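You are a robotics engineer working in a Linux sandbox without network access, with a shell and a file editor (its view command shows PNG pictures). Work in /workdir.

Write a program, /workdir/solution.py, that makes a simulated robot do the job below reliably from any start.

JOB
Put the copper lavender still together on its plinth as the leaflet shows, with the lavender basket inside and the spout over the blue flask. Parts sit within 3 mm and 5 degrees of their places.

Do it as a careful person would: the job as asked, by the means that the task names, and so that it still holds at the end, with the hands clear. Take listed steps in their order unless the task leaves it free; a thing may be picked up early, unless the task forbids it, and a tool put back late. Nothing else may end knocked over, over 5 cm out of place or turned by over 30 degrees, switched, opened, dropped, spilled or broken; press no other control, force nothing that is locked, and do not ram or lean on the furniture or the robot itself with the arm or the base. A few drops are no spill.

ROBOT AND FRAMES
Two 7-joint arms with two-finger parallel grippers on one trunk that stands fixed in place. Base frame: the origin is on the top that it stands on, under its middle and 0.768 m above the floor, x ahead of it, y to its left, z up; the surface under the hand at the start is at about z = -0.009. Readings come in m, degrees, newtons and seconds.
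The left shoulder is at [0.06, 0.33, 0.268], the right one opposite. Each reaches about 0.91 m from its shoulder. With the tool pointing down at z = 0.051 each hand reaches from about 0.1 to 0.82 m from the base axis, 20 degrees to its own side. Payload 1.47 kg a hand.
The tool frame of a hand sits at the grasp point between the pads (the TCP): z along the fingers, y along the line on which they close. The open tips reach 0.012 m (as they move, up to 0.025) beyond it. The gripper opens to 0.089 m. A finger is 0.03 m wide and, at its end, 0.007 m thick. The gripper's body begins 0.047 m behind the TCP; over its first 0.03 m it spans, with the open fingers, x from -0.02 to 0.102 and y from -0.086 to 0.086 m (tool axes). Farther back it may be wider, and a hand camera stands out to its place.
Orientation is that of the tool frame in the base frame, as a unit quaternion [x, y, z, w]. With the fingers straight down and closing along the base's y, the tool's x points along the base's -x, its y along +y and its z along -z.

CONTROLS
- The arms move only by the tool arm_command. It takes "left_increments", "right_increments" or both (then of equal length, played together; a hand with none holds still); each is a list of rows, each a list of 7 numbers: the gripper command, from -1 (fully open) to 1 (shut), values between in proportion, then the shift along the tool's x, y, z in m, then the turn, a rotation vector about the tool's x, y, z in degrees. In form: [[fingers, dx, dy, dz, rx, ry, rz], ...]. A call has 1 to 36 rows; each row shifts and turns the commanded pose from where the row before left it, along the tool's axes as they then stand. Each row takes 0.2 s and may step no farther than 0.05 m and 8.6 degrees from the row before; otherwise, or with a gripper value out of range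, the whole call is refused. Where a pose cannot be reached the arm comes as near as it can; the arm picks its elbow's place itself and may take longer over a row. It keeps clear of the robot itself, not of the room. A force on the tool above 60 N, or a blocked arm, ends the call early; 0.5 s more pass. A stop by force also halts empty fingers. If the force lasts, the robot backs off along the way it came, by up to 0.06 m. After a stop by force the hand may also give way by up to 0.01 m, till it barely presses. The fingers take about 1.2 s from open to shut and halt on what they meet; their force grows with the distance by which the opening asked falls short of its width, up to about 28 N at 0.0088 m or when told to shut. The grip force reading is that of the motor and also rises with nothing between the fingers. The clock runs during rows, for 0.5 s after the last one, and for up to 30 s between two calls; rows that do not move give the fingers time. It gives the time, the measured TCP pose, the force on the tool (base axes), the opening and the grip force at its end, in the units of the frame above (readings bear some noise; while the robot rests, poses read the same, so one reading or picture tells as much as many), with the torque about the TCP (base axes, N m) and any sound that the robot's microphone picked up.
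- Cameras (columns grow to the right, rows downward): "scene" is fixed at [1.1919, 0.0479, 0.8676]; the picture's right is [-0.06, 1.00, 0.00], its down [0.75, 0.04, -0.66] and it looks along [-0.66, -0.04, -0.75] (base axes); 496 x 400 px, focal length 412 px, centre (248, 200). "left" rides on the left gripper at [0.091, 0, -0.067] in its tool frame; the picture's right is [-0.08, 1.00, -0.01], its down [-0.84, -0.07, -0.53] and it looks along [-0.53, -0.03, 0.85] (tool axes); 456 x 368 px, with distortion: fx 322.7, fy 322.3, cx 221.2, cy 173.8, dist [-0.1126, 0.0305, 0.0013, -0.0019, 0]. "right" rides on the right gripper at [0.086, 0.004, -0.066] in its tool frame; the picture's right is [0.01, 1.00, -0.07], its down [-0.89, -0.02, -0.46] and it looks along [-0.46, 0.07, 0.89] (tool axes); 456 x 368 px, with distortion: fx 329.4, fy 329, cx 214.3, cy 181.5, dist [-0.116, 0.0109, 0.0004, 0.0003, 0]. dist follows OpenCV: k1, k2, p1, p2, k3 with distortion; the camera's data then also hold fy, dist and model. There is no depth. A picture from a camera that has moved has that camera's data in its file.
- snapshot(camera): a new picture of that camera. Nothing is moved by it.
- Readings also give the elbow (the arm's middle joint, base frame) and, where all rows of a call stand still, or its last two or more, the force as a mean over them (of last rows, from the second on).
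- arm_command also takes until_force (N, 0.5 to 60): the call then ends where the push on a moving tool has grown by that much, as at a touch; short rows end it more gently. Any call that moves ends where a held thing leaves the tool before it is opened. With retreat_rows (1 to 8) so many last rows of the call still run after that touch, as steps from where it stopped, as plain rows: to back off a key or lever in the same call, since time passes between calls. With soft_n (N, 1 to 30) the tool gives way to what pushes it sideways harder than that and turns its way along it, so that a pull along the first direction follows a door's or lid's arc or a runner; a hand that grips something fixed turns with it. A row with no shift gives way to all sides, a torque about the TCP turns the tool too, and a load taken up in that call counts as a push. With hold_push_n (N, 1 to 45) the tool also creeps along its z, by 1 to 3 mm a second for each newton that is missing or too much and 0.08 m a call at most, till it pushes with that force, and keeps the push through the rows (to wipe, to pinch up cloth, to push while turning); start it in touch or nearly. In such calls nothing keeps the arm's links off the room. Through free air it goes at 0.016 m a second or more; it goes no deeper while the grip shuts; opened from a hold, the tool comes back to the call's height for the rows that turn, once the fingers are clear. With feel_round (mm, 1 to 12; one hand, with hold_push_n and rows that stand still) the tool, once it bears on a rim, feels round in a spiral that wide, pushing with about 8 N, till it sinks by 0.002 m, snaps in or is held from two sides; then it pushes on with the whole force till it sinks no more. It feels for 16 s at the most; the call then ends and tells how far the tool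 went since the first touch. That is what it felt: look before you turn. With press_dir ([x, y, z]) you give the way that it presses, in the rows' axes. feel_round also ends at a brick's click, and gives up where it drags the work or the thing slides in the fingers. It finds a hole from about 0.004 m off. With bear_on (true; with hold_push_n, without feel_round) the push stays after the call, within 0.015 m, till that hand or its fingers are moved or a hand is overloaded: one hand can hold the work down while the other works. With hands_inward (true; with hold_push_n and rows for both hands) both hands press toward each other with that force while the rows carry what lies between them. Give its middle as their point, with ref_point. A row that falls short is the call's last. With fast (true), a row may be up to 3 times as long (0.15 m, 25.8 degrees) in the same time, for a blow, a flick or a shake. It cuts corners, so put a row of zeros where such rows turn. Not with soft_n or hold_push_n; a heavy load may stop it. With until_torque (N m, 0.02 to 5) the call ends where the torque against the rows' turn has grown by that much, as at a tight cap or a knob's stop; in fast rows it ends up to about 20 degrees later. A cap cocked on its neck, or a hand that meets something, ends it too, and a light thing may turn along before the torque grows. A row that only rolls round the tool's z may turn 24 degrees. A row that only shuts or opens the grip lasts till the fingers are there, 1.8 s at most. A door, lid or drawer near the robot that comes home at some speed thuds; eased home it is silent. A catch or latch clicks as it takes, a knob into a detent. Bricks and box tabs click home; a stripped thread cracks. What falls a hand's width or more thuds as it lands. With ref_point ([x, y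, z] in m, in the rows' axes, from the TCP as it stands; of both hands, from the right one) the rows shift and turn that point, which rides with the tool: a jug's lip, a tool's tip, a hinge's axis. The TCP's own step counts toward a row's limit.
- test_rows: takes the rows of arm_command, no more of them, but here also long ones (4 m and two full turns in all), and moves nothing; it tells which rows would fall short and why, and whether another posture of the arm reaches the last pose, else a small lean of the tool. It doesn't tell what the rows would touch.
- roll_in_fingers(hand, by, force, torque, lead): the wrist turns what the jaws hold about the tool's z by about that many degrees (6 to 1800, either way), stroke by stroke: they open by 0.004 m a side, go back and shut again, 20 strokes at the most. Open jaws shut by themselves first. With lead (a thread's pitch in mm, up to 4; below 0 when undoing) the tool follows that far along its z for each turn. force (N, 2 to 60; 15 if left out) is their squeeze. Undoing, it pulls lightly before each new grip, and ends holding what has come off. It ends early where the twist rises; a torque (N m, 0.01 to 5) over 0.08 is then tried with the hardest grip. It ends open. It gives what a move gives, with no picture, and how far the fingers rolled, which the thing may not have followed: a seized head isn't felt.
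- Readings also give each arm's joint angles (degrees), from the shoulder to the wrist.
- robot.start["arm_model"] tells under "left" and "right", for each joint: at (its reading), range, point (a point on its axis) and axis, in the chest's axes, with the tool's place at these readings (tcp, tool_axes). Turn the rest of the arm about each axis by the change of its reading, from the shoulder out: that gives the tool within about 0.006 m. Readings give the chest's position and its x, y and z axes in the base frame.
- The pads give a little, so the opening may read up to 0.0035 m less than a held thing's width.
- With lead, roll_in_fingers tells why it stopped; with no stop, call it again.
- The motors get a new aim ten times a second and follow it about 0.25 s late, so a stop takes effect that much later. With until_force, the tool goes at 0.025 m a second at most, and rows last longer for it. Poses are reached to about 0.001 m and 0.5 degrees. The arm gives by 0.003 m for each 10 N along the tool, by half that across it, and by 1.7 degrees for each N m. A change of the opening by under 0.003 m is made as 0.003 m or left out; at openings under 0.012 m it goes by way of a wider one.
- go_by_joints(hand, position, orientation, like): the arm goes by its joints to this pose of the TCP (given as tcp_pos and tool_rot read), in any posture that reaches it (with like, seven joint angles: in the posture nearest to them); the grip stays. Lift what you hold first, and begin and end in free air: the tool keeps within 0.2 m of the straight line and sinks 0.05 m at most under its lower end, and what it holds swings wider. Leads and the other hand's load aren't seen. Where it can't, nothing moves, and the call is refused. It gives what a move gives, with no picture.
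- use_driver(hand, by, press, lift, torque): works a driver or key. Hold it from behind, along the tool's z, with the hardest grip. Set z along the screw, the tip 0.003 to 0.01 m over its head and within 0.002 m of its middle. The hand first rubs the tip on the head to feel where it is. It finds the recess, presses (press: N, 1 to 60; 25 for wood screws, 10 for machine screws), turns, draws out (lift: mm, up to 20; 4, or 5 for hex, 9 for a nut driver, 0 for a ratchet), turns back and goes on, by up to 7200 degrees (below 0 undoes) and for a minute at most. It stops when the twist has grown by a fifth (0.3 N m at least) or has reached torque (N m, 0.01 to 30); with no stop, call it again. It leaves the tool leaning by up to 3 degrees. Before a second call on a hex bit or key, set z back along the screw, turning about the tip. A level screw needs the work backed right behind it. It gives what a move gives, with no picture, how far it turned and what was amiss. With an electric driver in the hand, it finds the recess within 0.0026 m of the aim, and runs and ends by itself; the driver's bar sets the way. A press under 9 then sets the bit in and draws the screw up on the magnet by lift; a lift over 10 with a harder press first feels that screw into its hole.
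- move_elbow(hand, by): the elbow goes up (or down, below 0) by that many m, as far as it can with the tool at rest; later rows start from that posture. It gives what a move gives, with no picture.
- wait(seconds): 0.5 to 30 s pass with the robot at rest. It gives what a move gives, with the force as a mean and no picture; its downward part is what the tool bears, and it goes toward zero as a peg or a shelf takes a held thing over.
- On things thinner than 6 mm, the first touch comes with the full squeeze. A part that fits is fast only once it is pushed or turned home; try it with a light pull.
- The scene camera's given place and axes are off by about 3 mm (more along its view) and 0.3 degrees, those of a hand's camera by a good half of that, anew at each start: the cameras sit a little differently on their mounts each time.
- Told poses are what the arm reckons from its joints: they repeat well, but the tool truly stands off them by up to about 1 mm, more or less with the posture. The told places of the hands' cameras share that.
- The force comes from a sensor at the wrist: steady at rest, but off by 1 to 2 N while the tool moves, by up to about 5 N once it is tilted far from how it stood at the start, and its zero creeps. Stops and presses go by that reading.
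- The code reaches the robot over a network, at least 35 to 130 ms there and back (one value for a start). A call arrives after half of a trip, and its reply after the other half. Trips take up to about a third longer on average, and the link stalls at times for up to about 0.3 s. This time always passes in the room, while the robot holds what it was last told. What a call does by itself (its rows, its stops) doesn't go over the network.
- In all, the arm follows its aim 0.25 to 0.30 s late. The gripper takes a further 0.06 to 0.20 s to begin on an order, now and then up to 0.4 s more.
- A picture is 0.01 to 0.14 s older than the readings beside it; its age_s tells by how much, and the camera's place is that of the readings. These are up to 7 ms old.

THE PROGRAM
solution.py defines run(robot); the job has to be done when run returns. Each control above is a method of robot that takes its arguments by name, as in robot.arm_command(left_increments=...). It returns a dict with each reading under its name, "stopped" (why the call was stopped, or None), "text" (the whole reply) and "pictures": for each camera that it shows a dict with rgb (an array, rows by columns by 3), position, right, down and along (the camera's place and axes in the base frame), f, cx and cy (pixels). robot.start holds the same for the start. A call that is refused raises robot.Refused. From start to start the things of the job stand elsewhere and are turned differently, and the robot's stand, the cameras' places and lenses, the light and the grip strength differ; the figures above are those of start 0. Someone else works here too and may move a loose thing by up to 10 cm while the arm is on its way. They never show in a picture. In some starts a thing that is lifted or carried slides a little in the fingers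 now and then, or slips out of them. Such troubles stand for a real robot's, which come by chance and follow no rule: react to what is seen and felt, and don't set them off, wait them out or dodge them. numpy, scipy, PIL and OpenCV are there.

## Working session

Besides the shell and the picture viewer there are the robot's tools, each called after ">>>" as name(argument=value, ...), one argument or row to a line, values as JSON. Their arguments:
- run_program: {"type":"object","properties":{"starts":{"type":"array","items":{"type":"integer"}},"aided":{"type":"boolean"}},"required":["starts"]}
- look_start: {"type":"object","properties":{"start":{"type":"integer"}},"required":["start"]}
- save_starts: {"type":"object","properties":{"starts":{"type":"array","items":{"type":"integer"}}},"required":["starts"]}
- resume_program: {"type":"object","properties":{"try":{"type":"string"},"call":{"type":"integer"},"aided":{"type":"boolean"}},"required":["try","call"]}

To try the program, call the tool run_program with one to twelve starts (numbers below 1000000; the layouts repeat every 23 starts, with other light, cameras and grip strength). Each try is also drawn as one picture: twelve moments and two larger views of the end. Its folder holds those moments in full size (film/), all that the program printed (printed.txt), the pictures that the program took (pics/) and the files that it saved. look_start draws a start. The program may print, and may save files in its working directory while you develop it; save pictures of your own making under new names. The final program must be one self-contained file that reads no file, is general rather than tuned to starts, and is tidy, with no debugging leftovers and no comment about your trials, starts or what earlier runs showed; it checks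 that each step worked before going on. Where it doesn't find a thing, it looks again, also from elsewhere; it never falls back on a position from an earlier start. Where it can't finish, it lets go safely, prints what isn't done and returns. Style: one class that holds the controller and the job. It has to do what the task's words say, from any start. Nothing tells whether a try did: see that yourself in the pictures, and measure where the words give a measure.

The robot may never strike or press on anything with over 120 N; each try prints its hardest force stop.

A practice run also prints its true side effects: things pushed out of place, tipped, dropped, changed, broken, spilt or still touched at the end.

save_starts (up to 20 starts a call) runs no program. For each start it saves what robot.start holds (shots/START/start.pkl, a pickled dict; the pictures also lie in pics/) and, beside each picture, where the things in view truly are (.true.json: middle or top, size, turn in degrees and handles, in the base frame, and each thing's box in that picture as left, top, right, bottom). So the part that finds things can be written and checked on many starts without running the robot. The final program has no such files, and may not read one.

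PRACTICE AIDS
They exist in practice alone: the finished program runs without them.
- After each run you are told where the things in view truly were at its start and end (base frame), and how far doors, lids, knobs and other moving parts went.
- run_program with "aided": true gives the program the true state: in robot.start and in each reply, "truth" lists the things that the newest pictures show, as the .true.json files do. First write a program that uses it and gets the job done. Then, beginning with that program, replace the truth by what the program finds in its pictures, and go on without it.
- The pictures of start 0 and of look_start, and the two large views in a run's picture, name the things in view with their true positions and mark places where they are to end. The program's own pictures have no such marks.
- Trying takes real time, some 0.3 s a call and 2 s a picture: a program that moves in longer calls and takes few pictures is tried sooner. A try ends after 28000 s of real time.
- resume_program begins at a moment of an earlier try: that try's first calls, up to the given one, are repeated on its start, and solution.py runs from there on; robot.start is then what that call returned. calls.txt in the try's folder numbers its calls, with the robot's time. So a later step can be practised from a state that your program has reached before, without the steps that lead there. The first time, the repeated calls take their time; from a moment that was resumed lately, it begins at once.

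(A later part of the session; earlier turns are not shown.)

```bash
cd /workdir; cat src/40_class.py
```

```text
class StillBuilder:
    """Drives the robot and does the job."""

    def __init__(self, robot):
        self.robot = robot
        self.reading = robot.start
        chest = frame(self.reading["chest position"], np.array(self.reading["chest axes"]).T)
        self.arms = {hand: arm_from(robot.start["arm_model"][hand], chest, hand) for hand in HANDS}
        self.trunk = np.array(MAST + [(*arm.shoulder[:2], height, 0.07) for arm in self.arms.values()
                                      for height in np.arange(0, 0.3, 0.04)])
        self.fingers = dict.fromkeys(HANDS, -1.0)
        self.mount_fix = {camera: np.eye(4) for camera in (*HANDS, "scene")}
        self.mounts = {}
        self.casts = dict.fromkeys(self.mount_fix, np.array([0, -0.1, 4.8]))
        self.scale = np.ones(2)
        self.poses = {}
        self.last_seen = {}
        self.decoys = []
        self.placed = []
        self.seated = set()
        self.moves = Counter()
        self.shunned = []
        self.chance = np.random.default_rng(0)
        self.doubted = np.eye(4)
        self.shaken = False
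        self.held = None

    # ------------------------------------------------------------ controller

    def tool(self, hand):
        return frame(self.reading[hand + "_tcp_pos"],
                     Rotation.from_quat(self.reading[hand + "_tool_rot"]).as_matrix())

    def opening(self, hand):
        return self.reading[hand + "_gripper_width"]

    def joints(self, hand):
        return unflipped(np.array(self.reading[hand + "_joint angles"]))

    def wrench(self, hand):
        return np.r_[self.reading[hand + "_contact_force"], self.reading[hand + "_moment"]]

    def send(self, hand, rows, **options):
        """Plays rows of shifts and turns; tells whether they were stopped or fell short."""
        rows = [[self.fingers[hand], *map(float, row)] for row in rows]
        for first in range(0, len(rows), 36):
            self.note(self.robot.arm_command(**{hand + "_increments": rows[first:first + 36]}, **options))
            if self.reading["stopped"] or "out of reach" in self.reading["text"]:
                return True
        return False

    def note(self, reading):
        """Takes in a reading, listening for falls and feeling whether the load is still there."""
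        self.reading, held = reading, self.held
        self.shaken |= "thud" in reading["text"]
        if held and ("left the tool" in (reading["stopped"] or "")
                     or self.opening(held.hand) < 0.4 * held.width):
            self.poses[held.name] = self.tool(held.hand) @ held.grip
            self.lose(held.name)
            self.held, self.shaken = None, True
            raise Mishap(f"the {held.name} slipped out of the fingers")

    def drive(self, hand, tools, pace=0.04, **options):
        """Takes the tool through the poses, at most pace a row; tells whether it ended early."""
        rows, here = [], self.tool(hand)
        for there in tools:
            shift = there[:3, 3] - here[:3, 3]
            rotvec = Rotation.from_matrix(here[:3, :3].T @ there[:3, :3]).as_rotvec(degrees=True)
            count = int(max(np.linalg.norm(shift) / pace, np.linalg.norm(rotvec) / 8.4)) + 1
            for k in range(count):
                axes = here[:3, :3] @ Rotation.from_rotvec(rotvec * k / count, degrees=True).as_matrix()
                rows.append(np.r_[shift @ axes, rotvec] / count)
            here = there
        return self.send(hand, rows, **options)

    def rest(self, hand):
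        """Stands still for a moment and gives the mean force and torque."""
        self.send(hand, np.zeros((2, 6)))
        return self.wrench(hand)

    def set_fingers(self, hand, opening):
        self.fingers[hand] = float(np.clip(1 - 2 * opening / FULL_OPENING, -1, 1))

    def settle_at(self, hand, tool):
        """Trims the tool onto a pose close by."""
        for _ in range(4):
            here = self.tool(hand)
            if np.linalg.norm((here - tool)[:3, 3]) < 0.3 * MM and angle_between(here, tool) < 0.25:
                return
            self.drive(hand, [tool], pace=0.01)

    def go_by_joints(self, hand, tool):
        """Leaves the way to a pose high above the work to the robot."""
        with suppress(self.robot.Refused):
            self.note(self.robot.go_by_joints(
                hand=hand, position=tool[:3, 3].tolist(),
                orientation=Rotation.from_matrix(tool[:3, :3]).as_quat().tolist(),
                like=solve(self.arms[hand], [tool])[0][0].tolist()))

    def travel(self, hand, tool):
        """Takes a hand through free air to a pose, clear of all that is known."""
        for attempt in range(3):
            if attempt:
                self.swing_over(hand, tool if attempt == 1 else parking(hand))
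            self.follow(hand, self.route(hand, tool))
            if self.arrived(hand, tool):
                return
            if "force" in (self.reading["stopped"] or ""):
                self.shaken = True
                break
        self.shunned.append((hand, tool))
        raise Mishap(f"the {hand} hand did not get to its pose")

    def follow(self, hand, tools):
        """Drives along a way, pausing to lift the elbow before it sags towards anything."""
        arm, gaps_at = self.arms[hand], self.clearance(hand)
        while len(tools):
            postures = [self.joints(hand)]
            for tool in tools:
                postures.append(solve(arm, [tool], postures[-1])[0][0])
            sagging = gaps_at(tools, postures[1:]) < gaps_at(tools, solve(arm, tools)[0]) - 3 * MM
            count = max(np.argmax([*sagging, True]), 2)
            if self.drive(hand, tools[:count], pace=0.049):
                return
            self.lift_elbow(hand)
            tools = tools[count:]

    def swing_over(self, hand, tool):
        """Takes a hand up and across to above a pose, into the posture that the plans count on."""
        arm = self.arms[hand]
        height = ABOVE_ALL + (0.12 if self.held and self.held.hand == hand else 0)
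        up = self.raised(hand, self.tool(hand), self.joints(hand), height)[0]
        over = self.raised(hand, tool, solve(arm, [tool])[0][0], height)[0]
        self.drive(hand, self.route(hand, up) if self.poses else [up])
        if min(self.tool(hand)[2, 3], over[2, 3]) > height - 0.03 or not self.poses:
            self.go_by_joints(hand, over)

    def lift_elbow(self, hand):
        arm = self.arms[hand]
        planned = forward(arm, solve(arm, [self.tool(hand)])[0])[1][0, 3]
        if planned[2] - self.reading[hand + "_elbow"][2] > 0.01:
            with suppress(self.robot.Refused):
                self.note(self.robot.move_elbow(hand=hand, by=0.3))

    def bad_record(self, hand, tools):
        """A cost for poses like those at which this hand has already failed."""
        cost = np.zeros(len(tools))
        for failed in (tool for culprit, tool in self.shunned if culprit == hand):
            cost += 4 * ((np.linalg.norm(tools[:, :3, 3] - failed[:3, 3], axis=1) < 0.1)
                         & (np.sum(tools[:, :3, :3] * failed[:3, :3], (1, 2)) > 2.7))
        return cost

    def arrived(self, hand, tool):
        here = self.tool(hand)
        return np.linalg.norm((here - tool)[:3, 3]) < 4 * MM and angle_between(here, tool) < 2

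    def park(self, hand):
        if not self.arrived(hand, parking(hand)):
            self.travel(hand, parking(hand))
            if abs(self.reading[hand + "_joint angles"][2]) > 15:
                self.go_by_joints(hand, parking(hand))

    def snapshot(self, camera):
        return self.make_view(camera, self.robot.snapshot(camera=camera)["pictures"][camera])

    # ------------------------------------------------------------ planning

    def points_of(self, name, pose):
        return moved(pose @ self.size_of(name), SKINS[name][0])

    def on_station(self, place):
        """The upright pose at a place given in the station's nominal mm."""
        return self.poses["station"] @ frame(moved(self.size_of("station"), place))

    def resting(self, name, attitude, spots):
        """The poses of a thing that is turned that way and rests on each of the spots."""
        foot = [*self.middle(name, attitude)[:2], self.points_of(name, attitude)[:, 2].min()]
        poses = np.tile(attitude, (len(spots), 1, 1))
        poses[:, :3, 3] = np.reshape(spots, (-1, 3)) - foot
        return poses

    def table_height(self):
        return self.on_station(BOARD.low)[2, 3]

    def in_station(self, points):
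        return moved(inverse(self.poses["station"] @ self.size_of("station")), points)

    def intrusion(self, tools):
        """How deep each pose takes a hand into the space round the board, where other things stand."""
        reach = 0.1 if self.held else 0.02
        corners = np.array([(0, 0.05, reach), (0, -0.05, reach), (0.12, 0, -0.05), (0, 0, -0.12),
                            (0, 0, -0.25)])
        points = corners @ tools[:, :3, :3].transpose(0, 2, 1) + tools[:, None, :3, 3]
        tallest = np.interp(beyond(BOARD, self.in_station(points)), (35, 60, 120), (0, 0.19, 0.28))
        return np.maximum(tallest - points[..., 2] + [0, 0, 0, 0.05, 0.06], 0).max(1)

    def surroundings(self, hand, without=None, alone=False):
        """What a hand has to keep clear of: the things as points and the robot as balls.

        With alone, the other arm is taken to be parked.
        """
        skipped = (without, self.held and self.held.name)
        points = np.vstack([self.points_of(name, pose) for name, pose in self.poses.items()
                            if name not in skipped])
        other = other_hand(hand)
        tool = parking(other) if alone else self.tool(other)
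        joints = solve(self.arms[other], [tool])[0] if alone else self.joints(other)
        balls = np.vstack([self.trunk, arm_balls(self.arms[other], joints)[0] + [0, 0, 0, ARMS_APART],
                           [*moved(tool, (0.02, 0, -0.07)), 0.11 + ARMS_APART]])
        return SimpleNamespace(tree=cKDTree(points), balls=balls)

    def gaps(self, hand, tools, joints, opening, around, load=None, far=0.04):
        """For each pose, how far the hand, its load and the arm are from anything, up to far."""
        tools = np.asarray(tools)
        points = hand_skin(round(opening / MM))
        if load is not None:
            points = np.vstack([points, load])
        points = points @ tools[:, :3, :3].transpose(0, 2, 1) + tools[:, None, :3, 3]
        links = arm_balls(self.arms[hand], joints)
        centres, radii = links[..., :3], links[..., 3]
        link_gaps = around.tree.query(centres, distance_upper_bound=0.16)[0] - radii
        return np.min(np.broadcast_arrays(
            far, around.tree.query(points, distance_upper_bound=far)[0].min(1),
            points[..., 2].min(1) - self.table_height(),
            ball_gap(points[:, ::5], around.balls).min(1) / 2,
            link_gaps[:, :4].min(1) + 0.03, link_gaps[:, 4:].min(1) / 2,
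            (ball_gap(centres, around.balls) - radii)[:, 8:].min(1) / 2), axis=0)

    def raised(self, hand, tool, joints, height, aside=(0, 0)):
        """The pose and joints nearest to these with the TCP at least that high, and so far aside."""
        if tool[2, 3] >= height and not any(aside):
            return tool, joints
        arm, shift = self.arms[hand], np.r_[aside, max(height - tool[2, 3], 0)]
        inward = unit((arm.shoulder - tool[:3, 3]) * [1, 1, 0])
        tools = [frame(shift + inward * pull) @ tool for pull in sorted(np.arange(-0.2, 0.3, 0.02), key=abs)]
        solved, reached = solve(arm, tools, joints)
        best = np.argmin(np.where(reached, strain(solved) + 0.3 * np.arange(len(tools)), np.inf))
        return (tools[best], solved[best]) if reached[best] else (tool, joints)

    def leg(self, hand, start, end):
        """Poses a row apart between two (pose, joints), on a straight line if the arm can."""
        arm, (here, first), (there, last) = self.arms[hand], start, end
        pace, spin = (0.03, 7.0) if self.held else (0.042, 8.0)
        curve_poses = forward(arm, np.linspace(first, last, 9))[0]
        turned = sum(map(angle_between, curve_poses, curve_poses[1:]))
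        count = int(max(np.linalg.norm((there - here)[:3, 3]) / pace, turned / spin)) + 1
        joints = np.linspace(first, last, count + 1)[1:]
        tools = forward(arm, joints)[0]
        tools[-1] = there
        straight = tools.copy()
        straight[:, :3, 3] = np.linspace(here[:3, 3], there[:3, 3], count + 1)[1:]
        solved, reached = solve(arm, straight, joints)
        return (straight, solved) if reached.all() else (tools, joints)

    def ways(self, hand, start, end):
        """Poses and joints along ways between two (pose, joints): low ones first, then detours."""
        ends = np.array([start[0], end[0]])
        lowest = ends[:, 2, 3].min()
        shapes = [(height, (0, 0), (0, 0)) for height in np.arange(lowest, lowest + 0.45, 0.035)]
        for height in np.linspace(lowest, 0.5, 90):
            backwards = -ends[:, :2, 2] * np.clip(height - ends[:, 2:3, 3], 0, 0.3)
            slanted, scattered = self.chance.integers(2, size=(2, 2, 1))
            shapes.append((height, *self.chance.normal(slanted * backwards, scattered * 0.06)))
        for height, first, last in shapes:
            stops = [start, self.raised(hand, *start, height, first), self.raised(hand, *end, height, last), end]
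            legs = [self.leg(hand, a, b) for a, b in zip(stops, stops[1:]) if a[0] is not b[0]]
            yield [np.concatenate([[origin], *column]) for origin, column in zip(start, zip(*legs))]

    def clearance(self, hand):
        """A function that gives the gaps at rows of poses and joints, for a hand as it is now."""
        around, load = self.surroundings(hand), None
        opening = max(self.opening(hand), (1 - self.fingers[hand]) * FULL_OPENING / 2)
        if self.held and self.held.hand == hand:
            load = self.points_of(self.held.name, self.held.grip)[::3]
        return lambda tools, joints: self.gaps(hand, tools, joints, opening, around, load, 0.025)

    def route(self, hand, tool):
        """The poses along the lowest clear way to a pose; none if there is no such way."""
        (joints,), (reached,) = solve(self.arms[hand], [tool])
        if not reached:
            return []
        gaps_at, ends = self.clearance(hand), np.array([self.tool(hand), tool])
        end_gaps = gaps_at(ends, [self.joints(hand), joints])

        def room(tools, postures):
            """The gap at each pose as a share of the gap wanted, which is less near a tight end."""
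            from_ends = np.linalg.norm(tools[:, None, :3, 3] - ends[:, :3, 3], axis=2)
            wanted = np.clip(np.min(0.8 * end_gaps + 0.12 * from_ends, 1), 0.002, 0.022)
            granted = np.max(self.intrusion(ends) * (from_ends < 0.2), 1) + 0.02
            gaps = gaps_at(tools, postures)
            return np.minimum(gaps / wanted, 1) - 3 * (self.intrusion(tools) - granted).clip(0, 0.12), gaps

        best = (0.35, [])
        for count, way in enumerate(self.ways(hand, (ends[0], self.joints(hand)), (tool, joints))):
            shares, gaps = room(*way)
            tight = np.flatnonzero(gaps[:-1] + gaps[1:] < 0.045)
            if shares.min() > best[0] and len(tight):
                between = [np.concatenate(np.linspace(row[tight], row[tight + 1], 5)[1:-1]) for row in way]
                shares = np.r_[shares, room(*between)[0]]
            best = max(best, (shares.min(), way[0][1:]), key=lambda option: option[0])
            if best[0] > 0.995 - 0.0025 * count:
                break
        return best[1]

    def way_out(self, hand):
        """The poses by which a load leaves its spot: straight up, or backwards from under something."""
        tool, gaps_at = self.tool(hand), self.clearance(hand)
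        clear = lifted(tool, 8 * MM)
        ways = [np.linspace(clear, end, 9)[1:] for end in (lifted(clear, APPROACH), backed(clear, APPROACH))]
        up, back = (gaps_at(way, solve(self.arms[hand], way)[0]).min() for way in ways)
        return [clear, ways[1][-1]] if up < 6 * MM and back > up + MM else [lifted(tool, 0.03)]

    def stances(self, hand, target, distance, slant, unlike, along):
        """Costs, tool poses, joints and eyes of the ways in which a hand can look at a point."""
        ways = grid(np.arange(0, 360, 20), slant + np.array([-30, -15, 0, 15, 30]), (1, 1.25, 1.6, 2.1))
        dip = np.degrees(np.arccos(self.mounts[hand][2, 2]))
        tools = np.array([hand_attitude(heading, tip - dip) for heading, tip, _ in ways])
        cameras = tools @ self.mounts[hand]
        sights = cameras[:, :3, 2]
        eyes = target - distance * ways[:, 2:] * sights
        tools[:, :3, 3] = eyes - cameras[:, :3, 3]
        joints, reached = solve(self.arms[hand], tools)
        cost = (strain(joints) + np.abs(ways[:, 1] - slant) / 25 + 4 * ways[:, 2]
                + np.abs(joints - self.joints(hand)).max(1) / 150 + self.bad_record(hand, tools)
                + 40 * self.intrusion(tools)
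                + 1.5 * (not self.arrived(other_hand(hand), parking(other_hand(hand)))))
        for view in unlike:
            likeness = sights @ unit(target - view.pose[:3, 3])
            cost += np.maximum(45 - np.degrees(np.arccos(likeness.clip(-1, 1))), 0) / 8
        if along is not None:
            cost += 8 * np.linalg.norm(sights[:, None] - unit(np.array(along)), axis=2).min(1)
        return [(cost[k], hand, tools[k], joints[k], eyes[k])
                for k in np.flatnonzero(reached & (tools[:, 2, 3] > 0.15))]

    def look(self, target, distance, slant, hands=HANDS, unlike=(), along=None):
        """A picture of a point from a hand, about slant degrees off the vertical.

        It is taken from another side than the views in unlike and, if along is given, as
        nearly along one of those directions as can be.
        """
        options = [way for hand in hands for way in self.stances(hand, target, distance, slant, unlike, along)]
        around = {hand: self.surroundings(hand, alone=not self.held) for hand in hands}
        best = (np.inf, None, None)
        for cost, hand, tool, joints, eye in sorted(options, key=lambda option: option[0]):
            if cost > best[0]:
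                break
            sight = np.linspace(eye, target + 0.075 * unit(eye - target), 12)
            cost += 8 * (around[hand].tree.query(sight)[0].min() < 0.01)
            if cost < best[0] and self.gaps(hand, [tool], joints, FULL_OPENING, around[hand])[0] > 0.025:
                best = (cost, hand, tool)
        _, hand, tool = best
        if not hand:
            raise Mishap("no place was found to look from")
        if not self.held:
            self.park(other_hand(hand))
        if abs(self.reading[hand + "_joint angles"][2]) > TWISTED:
            self.park(hand)
        self.set_fingers(hand, FULL_OPENING)
        self.travel(hand, tool)
        self.rest(hand)
        return self.snapshot(hand)

    def grasps_of(self, name):
        """All grasps of a part: the tool's pose in the part's frame, the widths and a cost."""
        wide, high = self.scale * MM
        for family in PARTS[name].grips:
            width = family.width * np.linalg.norm(family.askew[:3, 1] * [wide, wide, high])
            opening = min(width + family.spare * MM, FULL_OPENING)
            boxes = hand_boxes(opening)
            leans = np.r_[0:25:5, 30:family.lean + 1:10, family.lean]
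            leans = np.unique(np.outer(leans[leans <= family.lean], (-1, 1)))
            for yaw, lean, side in grid(family.yaws, leans, (-1, 1) if family.at[1] else (1,)):
                sine, cosine = np.sin(np.radians(lean)), np.cos(np.radians(lean))
                lacking = family.floor - (family.height - family.depth * cosine - 15.5 * abs(sine))
                aside = np.clip(lacking / max(abs(sine), 1e-6), 0, 8) * np.sign(lean)
                height = family.height + max(lacking - abs(aside * sine), 0)
                tool = (frame((family.at[0] * wide, 0, height * high)) @ family.askew @ hand_attitude(yaw, lean)
                        @ frame((-aside * MM, side * family.at[1] * wide,
                                 family.depth * MM - finger_tip(width))))
                own = self.points_of(name, inverse(tool))[::4, None]
                if not np.any(np.all((own > boxes[:, 0] - 2 * MM) & (own < boxes[:, 1] + 2 * MM), 2)):
                    yield SimpleNamespace(tool=tool, width=width, wide=opening,
                                          cost=family.cost + abs(lean) / 15 + abs(aside) / 6)

    def choose_grasp(self, name, goals, sink, hands=HANDS, origin=None, suits=None):
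        """The best hand, grasp and goal to take a part from where it is to one of the goals."""
        grasps = list(filter(suits, self.grasps_of(name)))
        offsets = np.array([grasp.tool for grasp in grasps])
        picks = (self.poses[name] if origin is None else origin) @ offsets
        puts = np.reshape(goals, (-1, 4, 4)) @ offsets[:, None]
        options = []
        for hand in hands:
            cost = (np.array([grasp.cost for grasp in grasps]) + 12 * self.intrusion(picks)
                    + self.reach_cost(hand, picks) + self.reach_cost(hand, lifted(picks, 0.03))
                    + 0.3 * self.reach_cost(hand, backed(picks, APPROACH)) + self.bad_record(hand, picks))
            usable = np.flatnonzero(np.isfinite(cost))
            if len(usable) and len(goals):
                cost = (cost[usable, None] + self.reach_cost(hand, puts[usable])
                        + self.reach_cost(hand, lifted(puts[usable], sink + HOVER)))
                options += [(cost[i, k], hand, usable[i], k) for i, k in np.argwhere(np.isfinite(cost))]
        around = {hand: self.surroundings(hand, without=name, alone=True) for hand in hands}
        known = {}

        def crowding(hand, tool, opening):
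            key = (hand, round(opening, 3), *tool[:3].round(3).flat)
            if key not in known:
                tools = [backed(tool, distance) for distance in (2 * MM, 0.03, APPROACH)]
                gap = self.gaps(hand, tools, solve(self.arms[hand], tools)[0], opening,
                                around[hand], far=0.02)
                known[key] = np.sum(0.02 / gap - 1) / 1.5 if gap.min() > 2.5 * MM else np.inf
            return known[key]

        best = SimpleNamespace(cost=np.inf)
        for cost, hand, i, k in sorted(options):
            if cost > best.cost or len(known) > (250 if best.cost < np.inf else 2500):
                break
            cost += crowding(hand, picks[i], grasps[i].wide)
            if cost < best.cost:
                cost += crowding(hand, puts[i, k], grasps[i].width + RELEASE)
            if cost < best.cost:
                best = SimpleNamespace(cost=cost, name=name, hand=hand, grasp=grasps[i], goal=goals[k],
                                       sink=sink, then=None)
        return best

    def reach_cost(self, hand, tools):
        """The arm's strain at each of an array of poses; infinite where it does not reach."""
        flat = tools.reshape(-1, 4, 4)
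        _, first, back = np.unique(flat.round(4) + 0.0, axis=0, return_index=True, return_inverse=True)
        joints, reached = solve(self.arms[hand], flat[first])
        return np.where(reached, strain(joints) / 2, np.inf)[back].reshape(tools.shape[:-2])

    def free_spots(self, name, away_from=None):
        """A few handy spots on the board with room to set a part down."""
        spots = self.ground(grid(np.arange(-380, 381, 20), np.arange(-160, 71, 20), [0]))
        things = np.vstack([self.points_of(other, pose) for other, pose in self.poses.items() if other != name])
        standing = things[things[:, 2] > self.poses["station"][2, 3] + 5 * MM]
        own = self.points_of(name, self.poses[name]) - self.middle(name, self.poses[name])
        room = cKDTree(standing[:, :2]).query(spots[:, :2])[0] - np.hypot(*own[:, :2].T).max()
        if away_from:
            room[np.linalg.norm(spots[:, :2] - self.poses[away_from][:2, 3], axis=1) < NEIGHBOURHOOD] = 0
        cost = (np.linalg.norm(spots - self.place_of(name)[:3, 3], axis=1) - 4 * room.clip(max=0.06)
                + 0.5 * np.linalg.norm(spots - self.poses[name][:3, 3], axis=1))
        chosen = []
        for k in np.argsort(cost):
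            if room[k] > 0.015 and all(np.linalg.norm(spots[k] - spot) > 0.09 for spot in chosen):
                chosen.append(spots[k])
        return chosen[:8]

    def plan_aside(self, name, away_from=None):
        """A move that sets a part down on the board, as nearly upright as one grasp allows.

        A part that has to stay on its side is turned with its top towards the robot.
        """
        if name == "pipe":
            return self.choose_grasp(name, [self.on_station(PIPE_REST)], PARTS[name].sink * MM)
        pose, spots = self.poses[name], self.free_spots(name, away_from)
        spin = turn("z", -np.degrees(np.arctan2(pose[2, 1], pose[2, 0])))
        for tilt in (0, 12, 25, 50 if tilt_of(pose) > 125 else tilt_of(pose)):
            yaws = range(0, 360, 30) if tilt <= 50 else (-30, 0, 30)
            goals = [self.resting(name, turn("z", yaw) @ turn("y", -tilt) @ spin, spots) for yaw in yaws]
            plan = self.choose_grasp(name, np.concatenate(goals), 0)
            if plan.cost < np.inf or tilt_of(pose) < tilt + 10:
                break
        return plan

    def plan_clearing(self, name):
        """A move that takes a loose neighbour away from a part that no hand can get at."""
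        distances = {other: np.linalg.norm((pose - self.poses[name])[:2, 3]) for other, pose in self.poses.items()
                     if other in PARTS and other not in (name, "pipe", *self.placed)}
        for other in sorted(distances, key=distances.get):
            if distances[other] < NEIGHBOURHOOD and other in self.poses and self.inspect(other):
                plan = self.plan_aside(other, away_from=name in self.poses and name)
                if plan.cost < np.inf:
                    return plan
        raise Mishap(f"no way was found to take hold of the {name}")

    def plan_handover(self):
        """A move that takes the fallen pipe by its long leg, for the other hand to take it on."""
        plans = []
        for (giver, lean), yaw in product((("left", 50), ("right", -50)), (0, 180)):
            meeting = frame(MEETING) @ turn("x", lean) @ turn("z", yaw)
            plan = self.choose_grasp("pipe", [meeting], 0, [giver], suits=to_pass_on)
            plan.then = self.choose_grasp("pipe", [self.aim_for("pipe")], PARTS["pipe"].sink * MM,
                                          [other_hand(giver)], meeting, to_take_over)
            plan.cost += plan.then.cost
            plans.append(plan)
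        return min(plans, key=lambda plan: plan.cost)

    def plan_laying(self):
        """A move that lays the fallen pipe down where there is room to take it by its long leg."""
        flat, spots = frame(axes=self.levelled("pipe", self.poses["pipe"])[:3, :3]), self.free_spots("pipe")
        goals = np.concatenate([self.resting("pipe", turn("z", yaw) @ flat, spots) for yaw in range(0, 360, 30)])
        handy = [self.choose_grasp("pipe", goals, 0, [hand], frame(MEETING) @ flat, to_pass_on) for hand in HANDS]
        plan = self.choose_grasp("pipe", [plan.goal for plan in handy if plan.cost < np.inf], 0)
        return plan if plan.cost < np.inf else self.choose_grasp("pipe", goals, 0)

    def plan_move(self, name):
        """The move that takes a part to its seat or, where that is awkward, somewhere handier."""
        goal = self.aim_for(name)
        goals = [goal @ turn("z", yaw) for yaw in ([0] if name in KEYED else range(0, 360, 15))]
        plan = self.choose_grasp(name, goals, PARTS[name].sink * MM * self.scale[1])
        if plan.cost > 9 or tilt_of(self.poses[name]) > 35:
            aside = self.plan_aside(name)
            if aside.cost < plan.cost + (10 if tilt_of(self.poses[name]) > 35 else -6):
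                plan = aside
        if name == "pipe" and plan.cost > 9:
            plan = min(plan, self.plan_handover(), key=lambda plan: plan.cost)
        return self.plan_laying() if name == "pipe" and plan.cost == np.inf else plan
```

```bash
cd /workdir; cat src/43_track.py src/41_seeing.py; sed -n 1,136p src/30_arm.py
```

```text
    # ------------------------------------------------------------ keeping track

    def find_station(self, views):
        """Finds the board with the plinth, looking from above as well if need be."""
        for hand in (*HANDS, None):
            self.scale, self.mount_fix = np.ones(2), {camera: np.eye(4) for camera in self.mount_fix}
            guess = (self.spot_station(views), doubt_of(15, 6, 0.01, 3))
            self.poses = self.fit(views, {"station": guess}, (8, 5, 3, 2, 1.5, 1), calibrate=True)
            if self.agreement("station", views, self.poses["station"]).mean() > POOR_MATCH:
                return
            if hand:
                above = frame((0.55, 0, 0.42)) @ hand_attitude(180, -30)
                self.go_by_joints(hand, above)
                views.append(self.snapshot(hand))
                self.go_by_joints(hand, parking(hand))
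        self.poses = {}
        raise Mishap("the plinth was not found")

    def sweep(self):
        """Pictures of the whole board from above."""
        views = []
        for side in (-1, 1):
            for x, y in ((380, 30), (330, -150), (120, -110)):
                with suppress(Mishap):
                    views.append(self.look(self.on_station((side * x, y, 0))[:3, 3], 0.4, 5))
        for hand in HANDS:
            self.park(hand)
        return views + [self.snapshot("scene")]

    def survey(self):
        """Finds everything, and measures the kit's size and how the cameras sit."""
        views = [self.make_view(*shown) for shown in self.robot.start["pictures"].items()]
        for hand in HANDS:
            self.swing_over(hand, parking(hand))
            self.mounts[hand] = inverse(self.tool(hand)) @ self.snapshot(hand).told
        views.append(self.snapshot("scene"))
        self.find_station(views)
        self.learn_colours(views)
        self.take_stock(views, ["leaflet"])
        views = self.sweep()
        self.calibrate(views, ["station"])
        self.learn_colours(views)
        self.take_stock(views, SEARCH_ORDER)
        for hand in HANDS:
            close = []
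            for x, slant in ((-20, 0), (-60, 30), (0, 45)):
                with suppress(Mishap):
                    close.append(self.look(self.on_station((x, 0, 40))[:3, 3], 0.25, slant, [hand], close))
            views += close
        self.calibrate(views, ["station"])
        self.calibrate(views, [name for name in self.poses if name != "leaflet"], (1.5, 1, 0.7, 0.6))

    def calibrate(self, views, names, spreads=(6, 4, 2.5, 1.5, 1, 0.7)):
        guesses = {name: (self.poses[name], doubt_of(4, 4, 2 if name in PARTS else 0.01, 1)) for name in names}
        self.poses.update(self.fit(views, guesses, spreads, calibrate=True))

    def lose(self, name):
        self.seated.discard(name)
        if name in self.poses:
            self.last_seen[name] = self.middle(name, self.poses.pop(name))

    def take_stock(self, views, names, near=None):
        for name in names:
            self.lose(name)
        for name in names:
            match = self.search(name, views, near)
            if match.quality > POOR_MATCH:
                self.poses[name] = match.pose

    def notice_moves(self, view):
        """Notes the parts that a picture no longer shows in their places; tells whether there are any."""
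        gone = []
        for name in PARTS:
            if name in self.poses and COVERED_BY.get(name) not in self.placed:
                inner, paints, _ = probes(name)
                points = moved(self.poses[name] @ self.size_of(name), inner)
                others = {other: pose for other, pose in self.poses.items() if other != name}
                shown = self.unhidden(view, points, others)
                if (shown.mean() > 0.6 and self.paint_at(view, points[None, shown], paints[shown])[0] < 0.12
                        and self.agreement(name, [view], self.poses[name], spread=2).mean() < POOR_MATCH):
                    gone.append(name)
        for name in gone:
            if name in self.placed:
                self.shaken = True
            else:
                self.lose(name)
        return any(name not in self.placed for name in gone)

    def seek(self, name, widely):
        """Looks for a part about where it was last seen and then, if widely, everywhere."""
        if name in self.last_seen:
            near = self.ground(self.in_station([self.last_seen[name]]))[0]
            views = [self.look(near, 0.36, 5)]
            views.append(self.look(near, 0.36, 35, unlike=views))
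            self.take_stock(views, [name], near)
            del self.last_seen[name]
        if widely and name not in self.poses:
            self.take_stock(self.sweep(), [other for other in SEARCH_ORDER if other not in self.placed])

    def close_views(self, name):
        """Pictures of a part from close by and from the sides that show its pose best."""
        pose = self.poses[name]
        target = self.middle(name, pose)
        if name == "coil":
            views = [self.look(target, 0.2, 15, along=[pose[:3, :3] @ (-0.3, -0.13, -1)])]
            if name not in self.seated:
                views.append(self.look(target, 0.2, 15, along=[pose[:3, :3] @ (0.3, 0.13, -1)]))
                pose = self.match(name, views, pose, doubt_of(4, 1, 2, 1), spin=True).pose
            if angle_between(pose, self.poses[name]) > 30:
                views.append(self.look(target, 0.2, 15, along=[pose[:3, :3] @ (-0.3, -0.13, -1)]))
        else:
            views = [self.look(target, 0.2, 5 if target[2] < 0.08 else 25)]
        broadside = [side * pose[:3, 1] - UP for side in (-1, 1)] if name == "pipe" else None
        for slant in (45, 35) if name in KEYED else (45,):
            views.append(self.look(target, 0.2, slant, unlike=views, along=broadside))
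        return views

    def levelled(self, name, pose):
        """The nearest pose in which a part stands flat, or the pipe lies flat or stands in its pegs."""
        if name == "pipe" and tilt_of(pose) < 35:
            return self.on_station(PIPE_REST)
        axis = pose[:3, 1 if name == "pipe" else 2]
        righting = unit(np.cross(axis * np.copysign(1, axis[2]), UP)) * np.arccos(min(abs(axis[2]), 1))
        attitude = turn_about(np.zeros(3), righting) @ frame(axes=pose[:3, :3])
        spot = self.ground(self.in_station([self.middle(name, pose)]))
        spot[:, 2] = min(spot[0, 2], self.poses["station"][2, 3])
        return self.resting(name, attitude, spot)[0]

    def inspect(self, name):
        """Measures a part's pose from close by; tells whether it is there."""
        views, pose = self.close_views(name), self.poses[name]
        options = dict(anchors=["station"], slack=0.5 * MM)
        spin = name != "coil" or name not in self.seated
        match = self.match(name, views, pose, doubt_of(4, 3, 6, 6 if spin else 0.05), spin, **options)
        as_left = name in self.seated and not self.differs(name, match.pose, 4 * MM, 6)
        if match.quality < (FAINT_MATCH if as_left else FAIR_MATCH):
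            other = self.search(name, views, self.middle(name, pose))
            if other.quality > match.quality + 0.05:
                match = other
            if match.quality < (POOR_MATCH + FAIR_MATCH) / 2:
                self.lose(name)
                return False
        pose, flat = match.pose, self.levelled(name, match.pose)
        if not self.differs(name, flat, *((5 * MM, 9) if name == "pipe" else (3 * MM, 5)), known=pose):
            pose = self.fit(views, {name: (flat, doubt_of(2, 0.2, 0.01, 0.3))}, **options)[name]
        if name not in KEYED:
            pose = pose @ turn("z", np.degrees(np.arctan2(pose[2, 1], pose[2, 0])))
        self.poses[name] = pose
        self.notice_moves(views[-1])
        return name in self.poses

    def locate(self, name):
        """Finds a part's exact pose, wherever it has got to."""
        self.decoys = []
        for attempt in range(4):
            if attempt > 1 and name in self.last_seen:
                self.decoys.append(self.last_seen.pop(name))
            if name not in self.poses:
                self.seek(name, widely=True)
            if name in self.poses and self.inspect(name):
                return
        raise Mishap(f"the {name} was not found")

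    def place_of(self, name):
        return self.on_station(PARTS[name].place)

    def differs(self, name, pose, shift, angle, known=None):
        """Whether a pose is further than that from a part's known pose."""
        known = self.poses[name] if known is None else known
        turned = (angle_between(pose, known) if name in KEYED
                  else np.degrees(np.linalg.norm(pose[:3, 2] - known[:3, 2])))
        return np.linalg.norm(self.middle(name, pose) - self.middle(name, known)) > shift or turned > angle

    def misfit(self, name):
        """How far a part is from its place, as a share of what the job allows.

        Its seat sets its height, so that only a plainly wrong height counts.
        """
        pose, place = self.poses[name], self.place_of(name)
        shift = np.linalg.norm((self.middle(name, pose) - self.middle(name, place)) * [1, 1, 0.7])
        angle = angle_between(pose, place) if name in KEYED else tilt_of(pose)
        return max(shift / ALLOWED_SHIFT, angle / ALLOWED_ANGLE)

    def sits_well(self, name):
        """Whether a part is in its place with a margin, which shrinks with each try at it."""
        tries = self.moves[name]
        spout_off = abs(yaw_of(inverse(self.place_of(name)) @ self.poses[name])) * (name == "cooling pot")
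        return self.misfit(name) < min(0.75 + 0.1 * tries, 1) and spout_off < 1.2 + 0.8 * tries

    def check_still(self):
        """Looks over what has been built from the top down, and strikes off what is out of place."""
        views = []
        for x in (FIRE_X, FLASK_X - 40, 0):
            views.append(self.look(self.on_station((x, 0, 110))[:3, 3], 0.3, 50, unlike=views))
        for name in reversed(PARTS):
            if name not in self.placed or COVERED_BY.get(name) in self.placed:
                continue
            pose = self.poses[name]
            match = self.match(name, views, pose, doubt_of(2, 1, 2, 0.05 if name == "coil" else 2),
                               name == "cooling pot", anchors=["station"], slack=0.5 * MM)
            if match.quality < FAINT_MATCH or self.differs(name, match.pose, 2.5 * MM, 4):
                if not self.inspect(name) or self.misfit(name) > 1:
                    self.placed.remove(name)
        self.shaken = False

    # ------------------------------------------------------------ seeing

    def make_view(self, camera, picture):
        axes = np.array([picture["right"], picture["down"], picture["along"]]).T
        told = frame(picture["position"], Rotation.from_matrix(axes).as_matrix())
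        rgb = picture["rgb"]
        return SimpleNamespace(
            camera=camera, told=told, pose=told @ self.mount_fix[camera],
            focal=np.array([picture["f"], picture.get("fy", picture["f"])]),
            centre=np.array([picture["cx"], picture["cy"]]) - 0.5,
            dist=picture.get("dist", np.zeros(5)), size=np.array(rgb.shape[1::-1]),
            edges=edge_field(rgb), colours=log_colours(rgb), paints=None, slack=np.zeros(3),
            hands=[(self.tool(hand), self.opening(hand)) for hand in HANDS],
            robot=np.vstack([self.trunk * [1, 1, 1, 0.8]]
                            + [arm_balls(self.arms[hand], self.joints(hand))[0] * [1, 1, 1, 1.3]
                               for hand in HANDS if hand != camera]))

    def size_of(self, name):
        """The matrix that takes a model's nominal mm to metres."""
        wide, high = (1, 1) if name == "leaflet" else self.scale
        return np.diag([wide * MM, wide * MM, high * MM, 1])

    def unhidden(self, view, points, poses):
        """Which points are in the picture and not behind the robot or one of the posed things."""
        eye = view.pose[:3, 3]
        shown = in_frame(view, project(view, points))
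        centres, radii = view.robot[:, :3] - eye, view.robot[:, 3]
        passing = unit(points - eye) @ centres.T
        shown &= ~np.any((np.sum(centres ** 2, 1) - passing ** 2 < radii ** 2) & (passing > 0)
                         & (passing < np.linalg.norm(points - eye, axis=1, keepdims=True)), 1)
        for hand, (tool, opening) in zip(HANDS, view.hands):
            boxes = hand_boxes(opening)[3 if hand == view.camera else 0:]
            local, local_eye = moved(inverse(tool), points), moved(inverse(tool), eye)
            enter, leave = ray_span(boxes[:, None, 0] - MM, boxes[:, None, 1] + MM,
                                    local, local_eye - local)
            shown &= ~np.any(enter < np.minimum(leave, 1), 0)
        for name, pose in poses.items():
            back = inverse(pose @ self.size_of(name))
            shown[shown] = ~hidden_by(SHAPES[name], moved(back, points[shown]), moved(back, eye))
        return shown

    def seen_outline(self, view, name, poses, pieces=None):
        """The visible outline of a thing as points and tangents in its own model."""
        model = poses[name] @ self.size_of(name)
        eye = moved(inverse(model), view.pose[:3, 3])
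        step = 3 * np.linalg.norm(eye - [0, 0, 40]) / view.focal[0]
        points, tangents, outward = outline(pieces or SHAPES[name], eye, step)
        shown = self.unhidden(view, moved(model, points + 0.7 * outward), poses)
        shown &= np.abs(np.sum(tangents * unit(eye - points), 1)) < 0.95
        return points[shown], tangents[shown]

    def drawn(self, view, name, pose, points, tangents):
        """An outline's points in the base frame, their pixels and their normals in the picture."""
        model = pose @ self.size_of(name)
        places = moved(model, points)
        pixels = project(view, places)
        ahead = unit(project(view, moved(model, points + 0.1 * tangents)) - pixels)
        return places, pixels, ahead[:, ::-1] * [1, -1]

    def fit(self, views, guesses, spreads=(4, 2.5, 1.5, 1, 0.8), anchors=(), slack=0.3 * MM,
            calibrate=False):
        """Lays the outlines of things on the edges of several pictures at once.

        guesses maps a name to (pose, doubt), doubt being the 6 x 6 covariance of a shift and
        a turn about the thing's middle. Anchors are things that stay where they are known to
        be, and each camera may stand off its place by about slack. With calibrate, the size of
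        the kit and the cameras' mounts are fitted too.
        """
        poses = {**self.poses, **{name: pose for name, (pose, _) in guesses.items()}}
        blocks = {name: doubt for name, (_, doubt) in guesses.items()}
        blocks.update({k: np.eye(3) * slack ** 2 for k in range(len(views))})
        if calibrate:
            blocks["scale"] = np.eye(2) * 0.04 ** 2
            for camera in {view.camera for view in views}:
                loose = 2 if camera == "scene" else 1
                blocks[camera] = doubt_of(1.5 * loose, 2 * loose, 0.2 * loose, 0.2 * loose)
        ends = np.cumsum([len(block) for block in blocks.values()])
        slot = {key: slice(end - len(block), end) for (key, block), end in zip(blocks.items(), ends)}
        prior, total = np.zeros((ends[-1], ends[-1])), np.zeros(ends[-1])
        for key, block in blocks.items():
            prior[slot[key], slot[key]] = inverse(block)

        def place_cameras():
            for k, view in enumerate(views):
                view.slack = total[slot[k]].copy()
                view.pose = frame(view.slack) @ view.told @ self.mount_fix[view.camera]

        place_cameras()
        for stage, spread in enumerate(spreads):
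            if stage % 2 == 0:
                lines = {(k, name): self.seen_outline(view, name, poses)
                         for k, view in enumerate(views) for name in (*guesses, *anchors)}
            for _ in range(3):
                stiffness, pull = prior.copy(), -prior @ total
                for (k, name), (points, tangents) in lines.items():
                    if len(points) < 5:
                        continue
                    view, pose = views[k], poses[name]
                    places, pixels, normals = self.drawn(view, name, pose, points, tangents)
                    twins = None
                    if name == "pipe" and spread > 1:
                        across = unit(np.cross(view.pose[:3, 3] - places, tangents @ pose[:3, :3].T))
                        twins = project(view, places + 2 * PIPE_RADIUS * MM * self.scale[0] * across)
                    offset, trust = nearest_edges(view, pixels, normals, spread, twins)
                    nudged = project(view, places + 1e-5 * np.eye(3)[:, None])
                    rate = np.sum((nudged - pixels) * normals, 2).T / 1e-5
                    rows = np.zeros((len(points), len(total)))
                    rows[:, slot[k]] = -rate
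                    if name in guesses:
                        lever = places - self.middle(name, pose)
                        rows[:, slot[name]] = np.hstack([rate, np.cross(lever, rate)])
                    if calibrate:
                        stretch = (rate @ pose[:3, :3]) * points * MM
                        rows[:, slot["scale"]] = stretch @ [[1, 0], [1, 0], [0, 1]]
                        twist, axes = np.cross(places - view.pose[:3, 3], rate), view.pose[:3, :3]
                        rows[:, slot[view.camera]] = -np.hstack([rate @ axes, twist @ axes])
                    weighted = rows.T * trust / spread ** 2
                    stiffness += weighted @ rows
                    pull += weighted @ offset
                step = np.linalg.solve(stiffness, pull)
                total += step
                for name in guesses:
                    shift, rotvec = step[slot[name]].reshape(2, 3)
                    pivot = self.middle(name, poses[name])
                    poses[name] = frame(shift) @ turn_about(pivot, rotvec) @ poses[name]
                if calibrate:
                    self.scale = self.scale + step[slot["scale"]]
                    for camera in {view.camera for view in views}:
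                        shift, rotvec = step[slot[camera]].reshape(2, 3)
                        self.mount_fix[camera] @= frame(shift) @ turn_about(np.zeros(3), rotvec)
                place_cameras()
        return {name: poses[name] for name in guesses}

    def middle(self, name, pose):
        return moved(pose @ self.size_of(name), [0, 0, HEIGHT[name] / 2])

# ---------------------------------------------------------------- arms

FULL_OPENING = 0.089
RELEASE = 0.010
HOVER = 0.015
APPROACH = 0.07
ARMS_APART = 0.022
NEIGHBOURHOOD = 0.2
ABOVE_ALL = 0.37
TWISTED = 100
MEETING = (0.45, 0, 0.38)
FINGERS_DOWN = frame(axes=np.diag([-1.0, 1.0, -1.0]))
JOINT_LOW = np.array([-150, -85, -120, 34, -150, -75, -163])
JOINT_HIGH = np.array([150, 100, 120, 166, 150, 150, 163])
MAST = [(0, 0, 0.05, 0.07)] + [(-0.16 * up, 0, 0.1 + up, 0.025) for up in np.arange(0, 0.8, 0.03)]


def hand_attitude(heading, lean):
    """Fingers down and the camera facing the heading; lean tips the fingers that way."""
    return turn("z", heading) @ turn("y", -lean) @ FINGERS_DOWN


def parking(hand):
    side = 1 if hand == "left" else -1
    return frame((0.32, 0.52 * side, 0.42)) @ hand_attitude(180 + 35 * side, 0)


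def other_hand(hand):
    return HANDS[hand == "left"]


def arm_from(model, chest, hand):
    points = moved(chest, model["point"])
    return SimpleNamespace(
        at=np.array(model["at"]), points=points, shoulder=points[0],
        axes=unit(np.array(model["axis"])) @ chest[:3, :3].T,
        tool=chest @ frame(model["tcp"], Rotation.from_matrix(model["tool_axes"]).as_matrix().T),
        mirror=np.array([-1, 1, -1, 1, -1, 1, -1]) if hand == "left" else np.ones(7))


def forward(arm, joints):
    """Tool poses, joint points and joint axes for rows of joint angles."""
    angles = np.radians(np.atleast_2d(joints) - arm.at)
    turned, shift = np.tile(np.eye(3), (len(angles), 1, 1)), np.zeros((len(angles), 3))
    points, axes = [], []
    for point, axis, angle in zip(arm.points, arm.axes, angles.T[..., None, None]):
        points.append(turned @ point + shift)
        axes.append(turned @ axis)
        cross = np.cross(np.eye(3), axis)
        turned = turned @ (np.eye(3) + np.sin(angle) * cross + (1 - np.cos(angle)) * (cross @ cross))
        shift = points[-1] - turned @ point
    motion = np.tile(np.eye(4), (len(angles), 1, 1))
    motion[:, :3, :3], motion[:, :3, 3] = turned, shift
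    return motion @ arm.tool, np.stack(points, 1), np.stack(axes, 1)


def solve(arm, tools, seed=None):
    """Joint angles with the elbow up for tool poses, and which poses are reached."""
    tools = np.asarray(tools)
    joints = np.tile([0.0, 10, 0, 110, 0, 60, 0], (len(tools), 1))
    if seed is None:
        wrist = tools[:, :3, 3] - 0.247 * tools[:, :3, 2] - arm.shoulder
        joints[:, 0] = np.degrees(np.arctan2(wrist[:, 1], wrist[:, 0]))
        heading = np.degrees(np.arctan2(-tools[:, 0, 1], tools[:, 1, 1]))
        joints[:, 6] = (joints[:, 0] - heading) % 360 - 180
        joints *= arm.mirror
    else:
        joints[:] = seed
    busy = np.arange(len(tools))
    for _ in range(18):
        reached, points, axes = forward(arm, joints[busy])
        twist = tools[busy, :3, :3] @ reached[:, :3, :3].transpose(0, 2, 1)
        miss = np.hstack([tools[busy, :3, 3] - reached[:, :3, 3],
                          0.3 * Rotation.from_matrix(twist).as_rotvec()])
        rates = np.concatenate([np.cross(axes, reached[:, None, :3, 3] - points), 0.3 * axes], 2)
        square = rates.transpose(0, 2, 1) @ rates + 2e-4 * np.eye(6)
        step = np.degrees(rates @ np.linalg.solve(square, miss[..., None]))[..., 0]
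        step *= 20 / np.abs(step).max(1, keepdims=True).clip(20)
        unsolved = np.linalg.norm(miss, axis=1) > 1e-4
        busy = busy[unsolved]
        joints[busy] = np.clip(joints[busy] + step[unsolved], JOINT_LOW, JOINT_HIGH)
        if not len(busy):
            break
    return joints, ~np.isin(np.arange(len(tools)), busy)


def unflipped(joints):
    """The same posture, told with the upper arm not twisted half round."""
    if abs(joints[2]) < TWISTED:
        return joints
    return np.r_[joints[0] % 360 - 180, -joints[1], joints[2] % 360 - 180, joints[3:]]


def strain(joints):
    """A cost for postures that are twisted, folded up or stretched out."""
    _, lift, swivel, elbow, roll, _, spin = np.moveaxis(joints, -1, 0)
    return ((spin / 150) ** 4 + (roll / 90) ** 2 + (swivel / 70) ** 2
            + (np.maximum(55 - elbow, 0) / 15) ** 2 + (np.maximum(elbow - 152, 0) / 10) ** 2
            + (np.maximum(-50 - lift, 0) / 25) ** 2)


def arm_balls(arm, joints):
    """Balls (x, y, z, radius) round the links: 6 for shoulder and upper arm, then forearm and wrist."""
    tools, points, axes = forward(arm, joints)
    shoulder, elbow, wrist = points[:, 0], points[:, 3], points[:, 4]
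    forearm = axes[:, 4] * np.sum((elbow - wrist) * axes[:, 4], 1, keepdims=True)
    outward = -arm.mirror[0] * axes
    balls = [(shoulder + 0.07 * axes[:, 1] + share * (elbow - shoulder), 0.065) for share in (0, 0.25)]
    balls += [(shoulder + share * (elbow - shoulder), 0.075) for share in (0.25, 0.5, 0.75, 1)]
    balls += [(wrist + share * forearm, 0.058) for share in np.linspace(1, 0.125, 8)]
    balls += [(centre + 0.06 * outward[:, 3], 0.052) for centre in np.linspace(elbow, wrist + 0.68 * forearm, 3)]
    balls += [(wrist + share * forearm + 0.05 * outward[:, 5], 0.046) for share in (0, 0.13, 0.26)]
    balls += [(wrist, 0.075)]
    balls += [(tools[:, :3, 3] - back * tools[:, :3, 2], 0.06) for back in (0.26, 0.22, 0.18)]
    return np.stack([np.c_[centre, np.full(len(centre), radius)] for centre, radius in balls], 1)


def ball_gap(points, balls):
    """The distance from each point to the nearest of the balls."""
    squared = (np.sum(points ** 2, -1)[..., None] - 2 * points @ balls[:, :3].T
               + np.sum(balls[:, :3] ** 2, 1))
    return (np.sqrt(np.abs(squared)) - balls[:, 3]).min(-1)


def backed(tool, distance):
    return tool @ frame((0, 0, -distance))


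def lifted(pose, height):
    return frame(UP * height) @ pose


class Mishap(Exception):
    """A step did not work out; the text tells what was seen or felt."""
```

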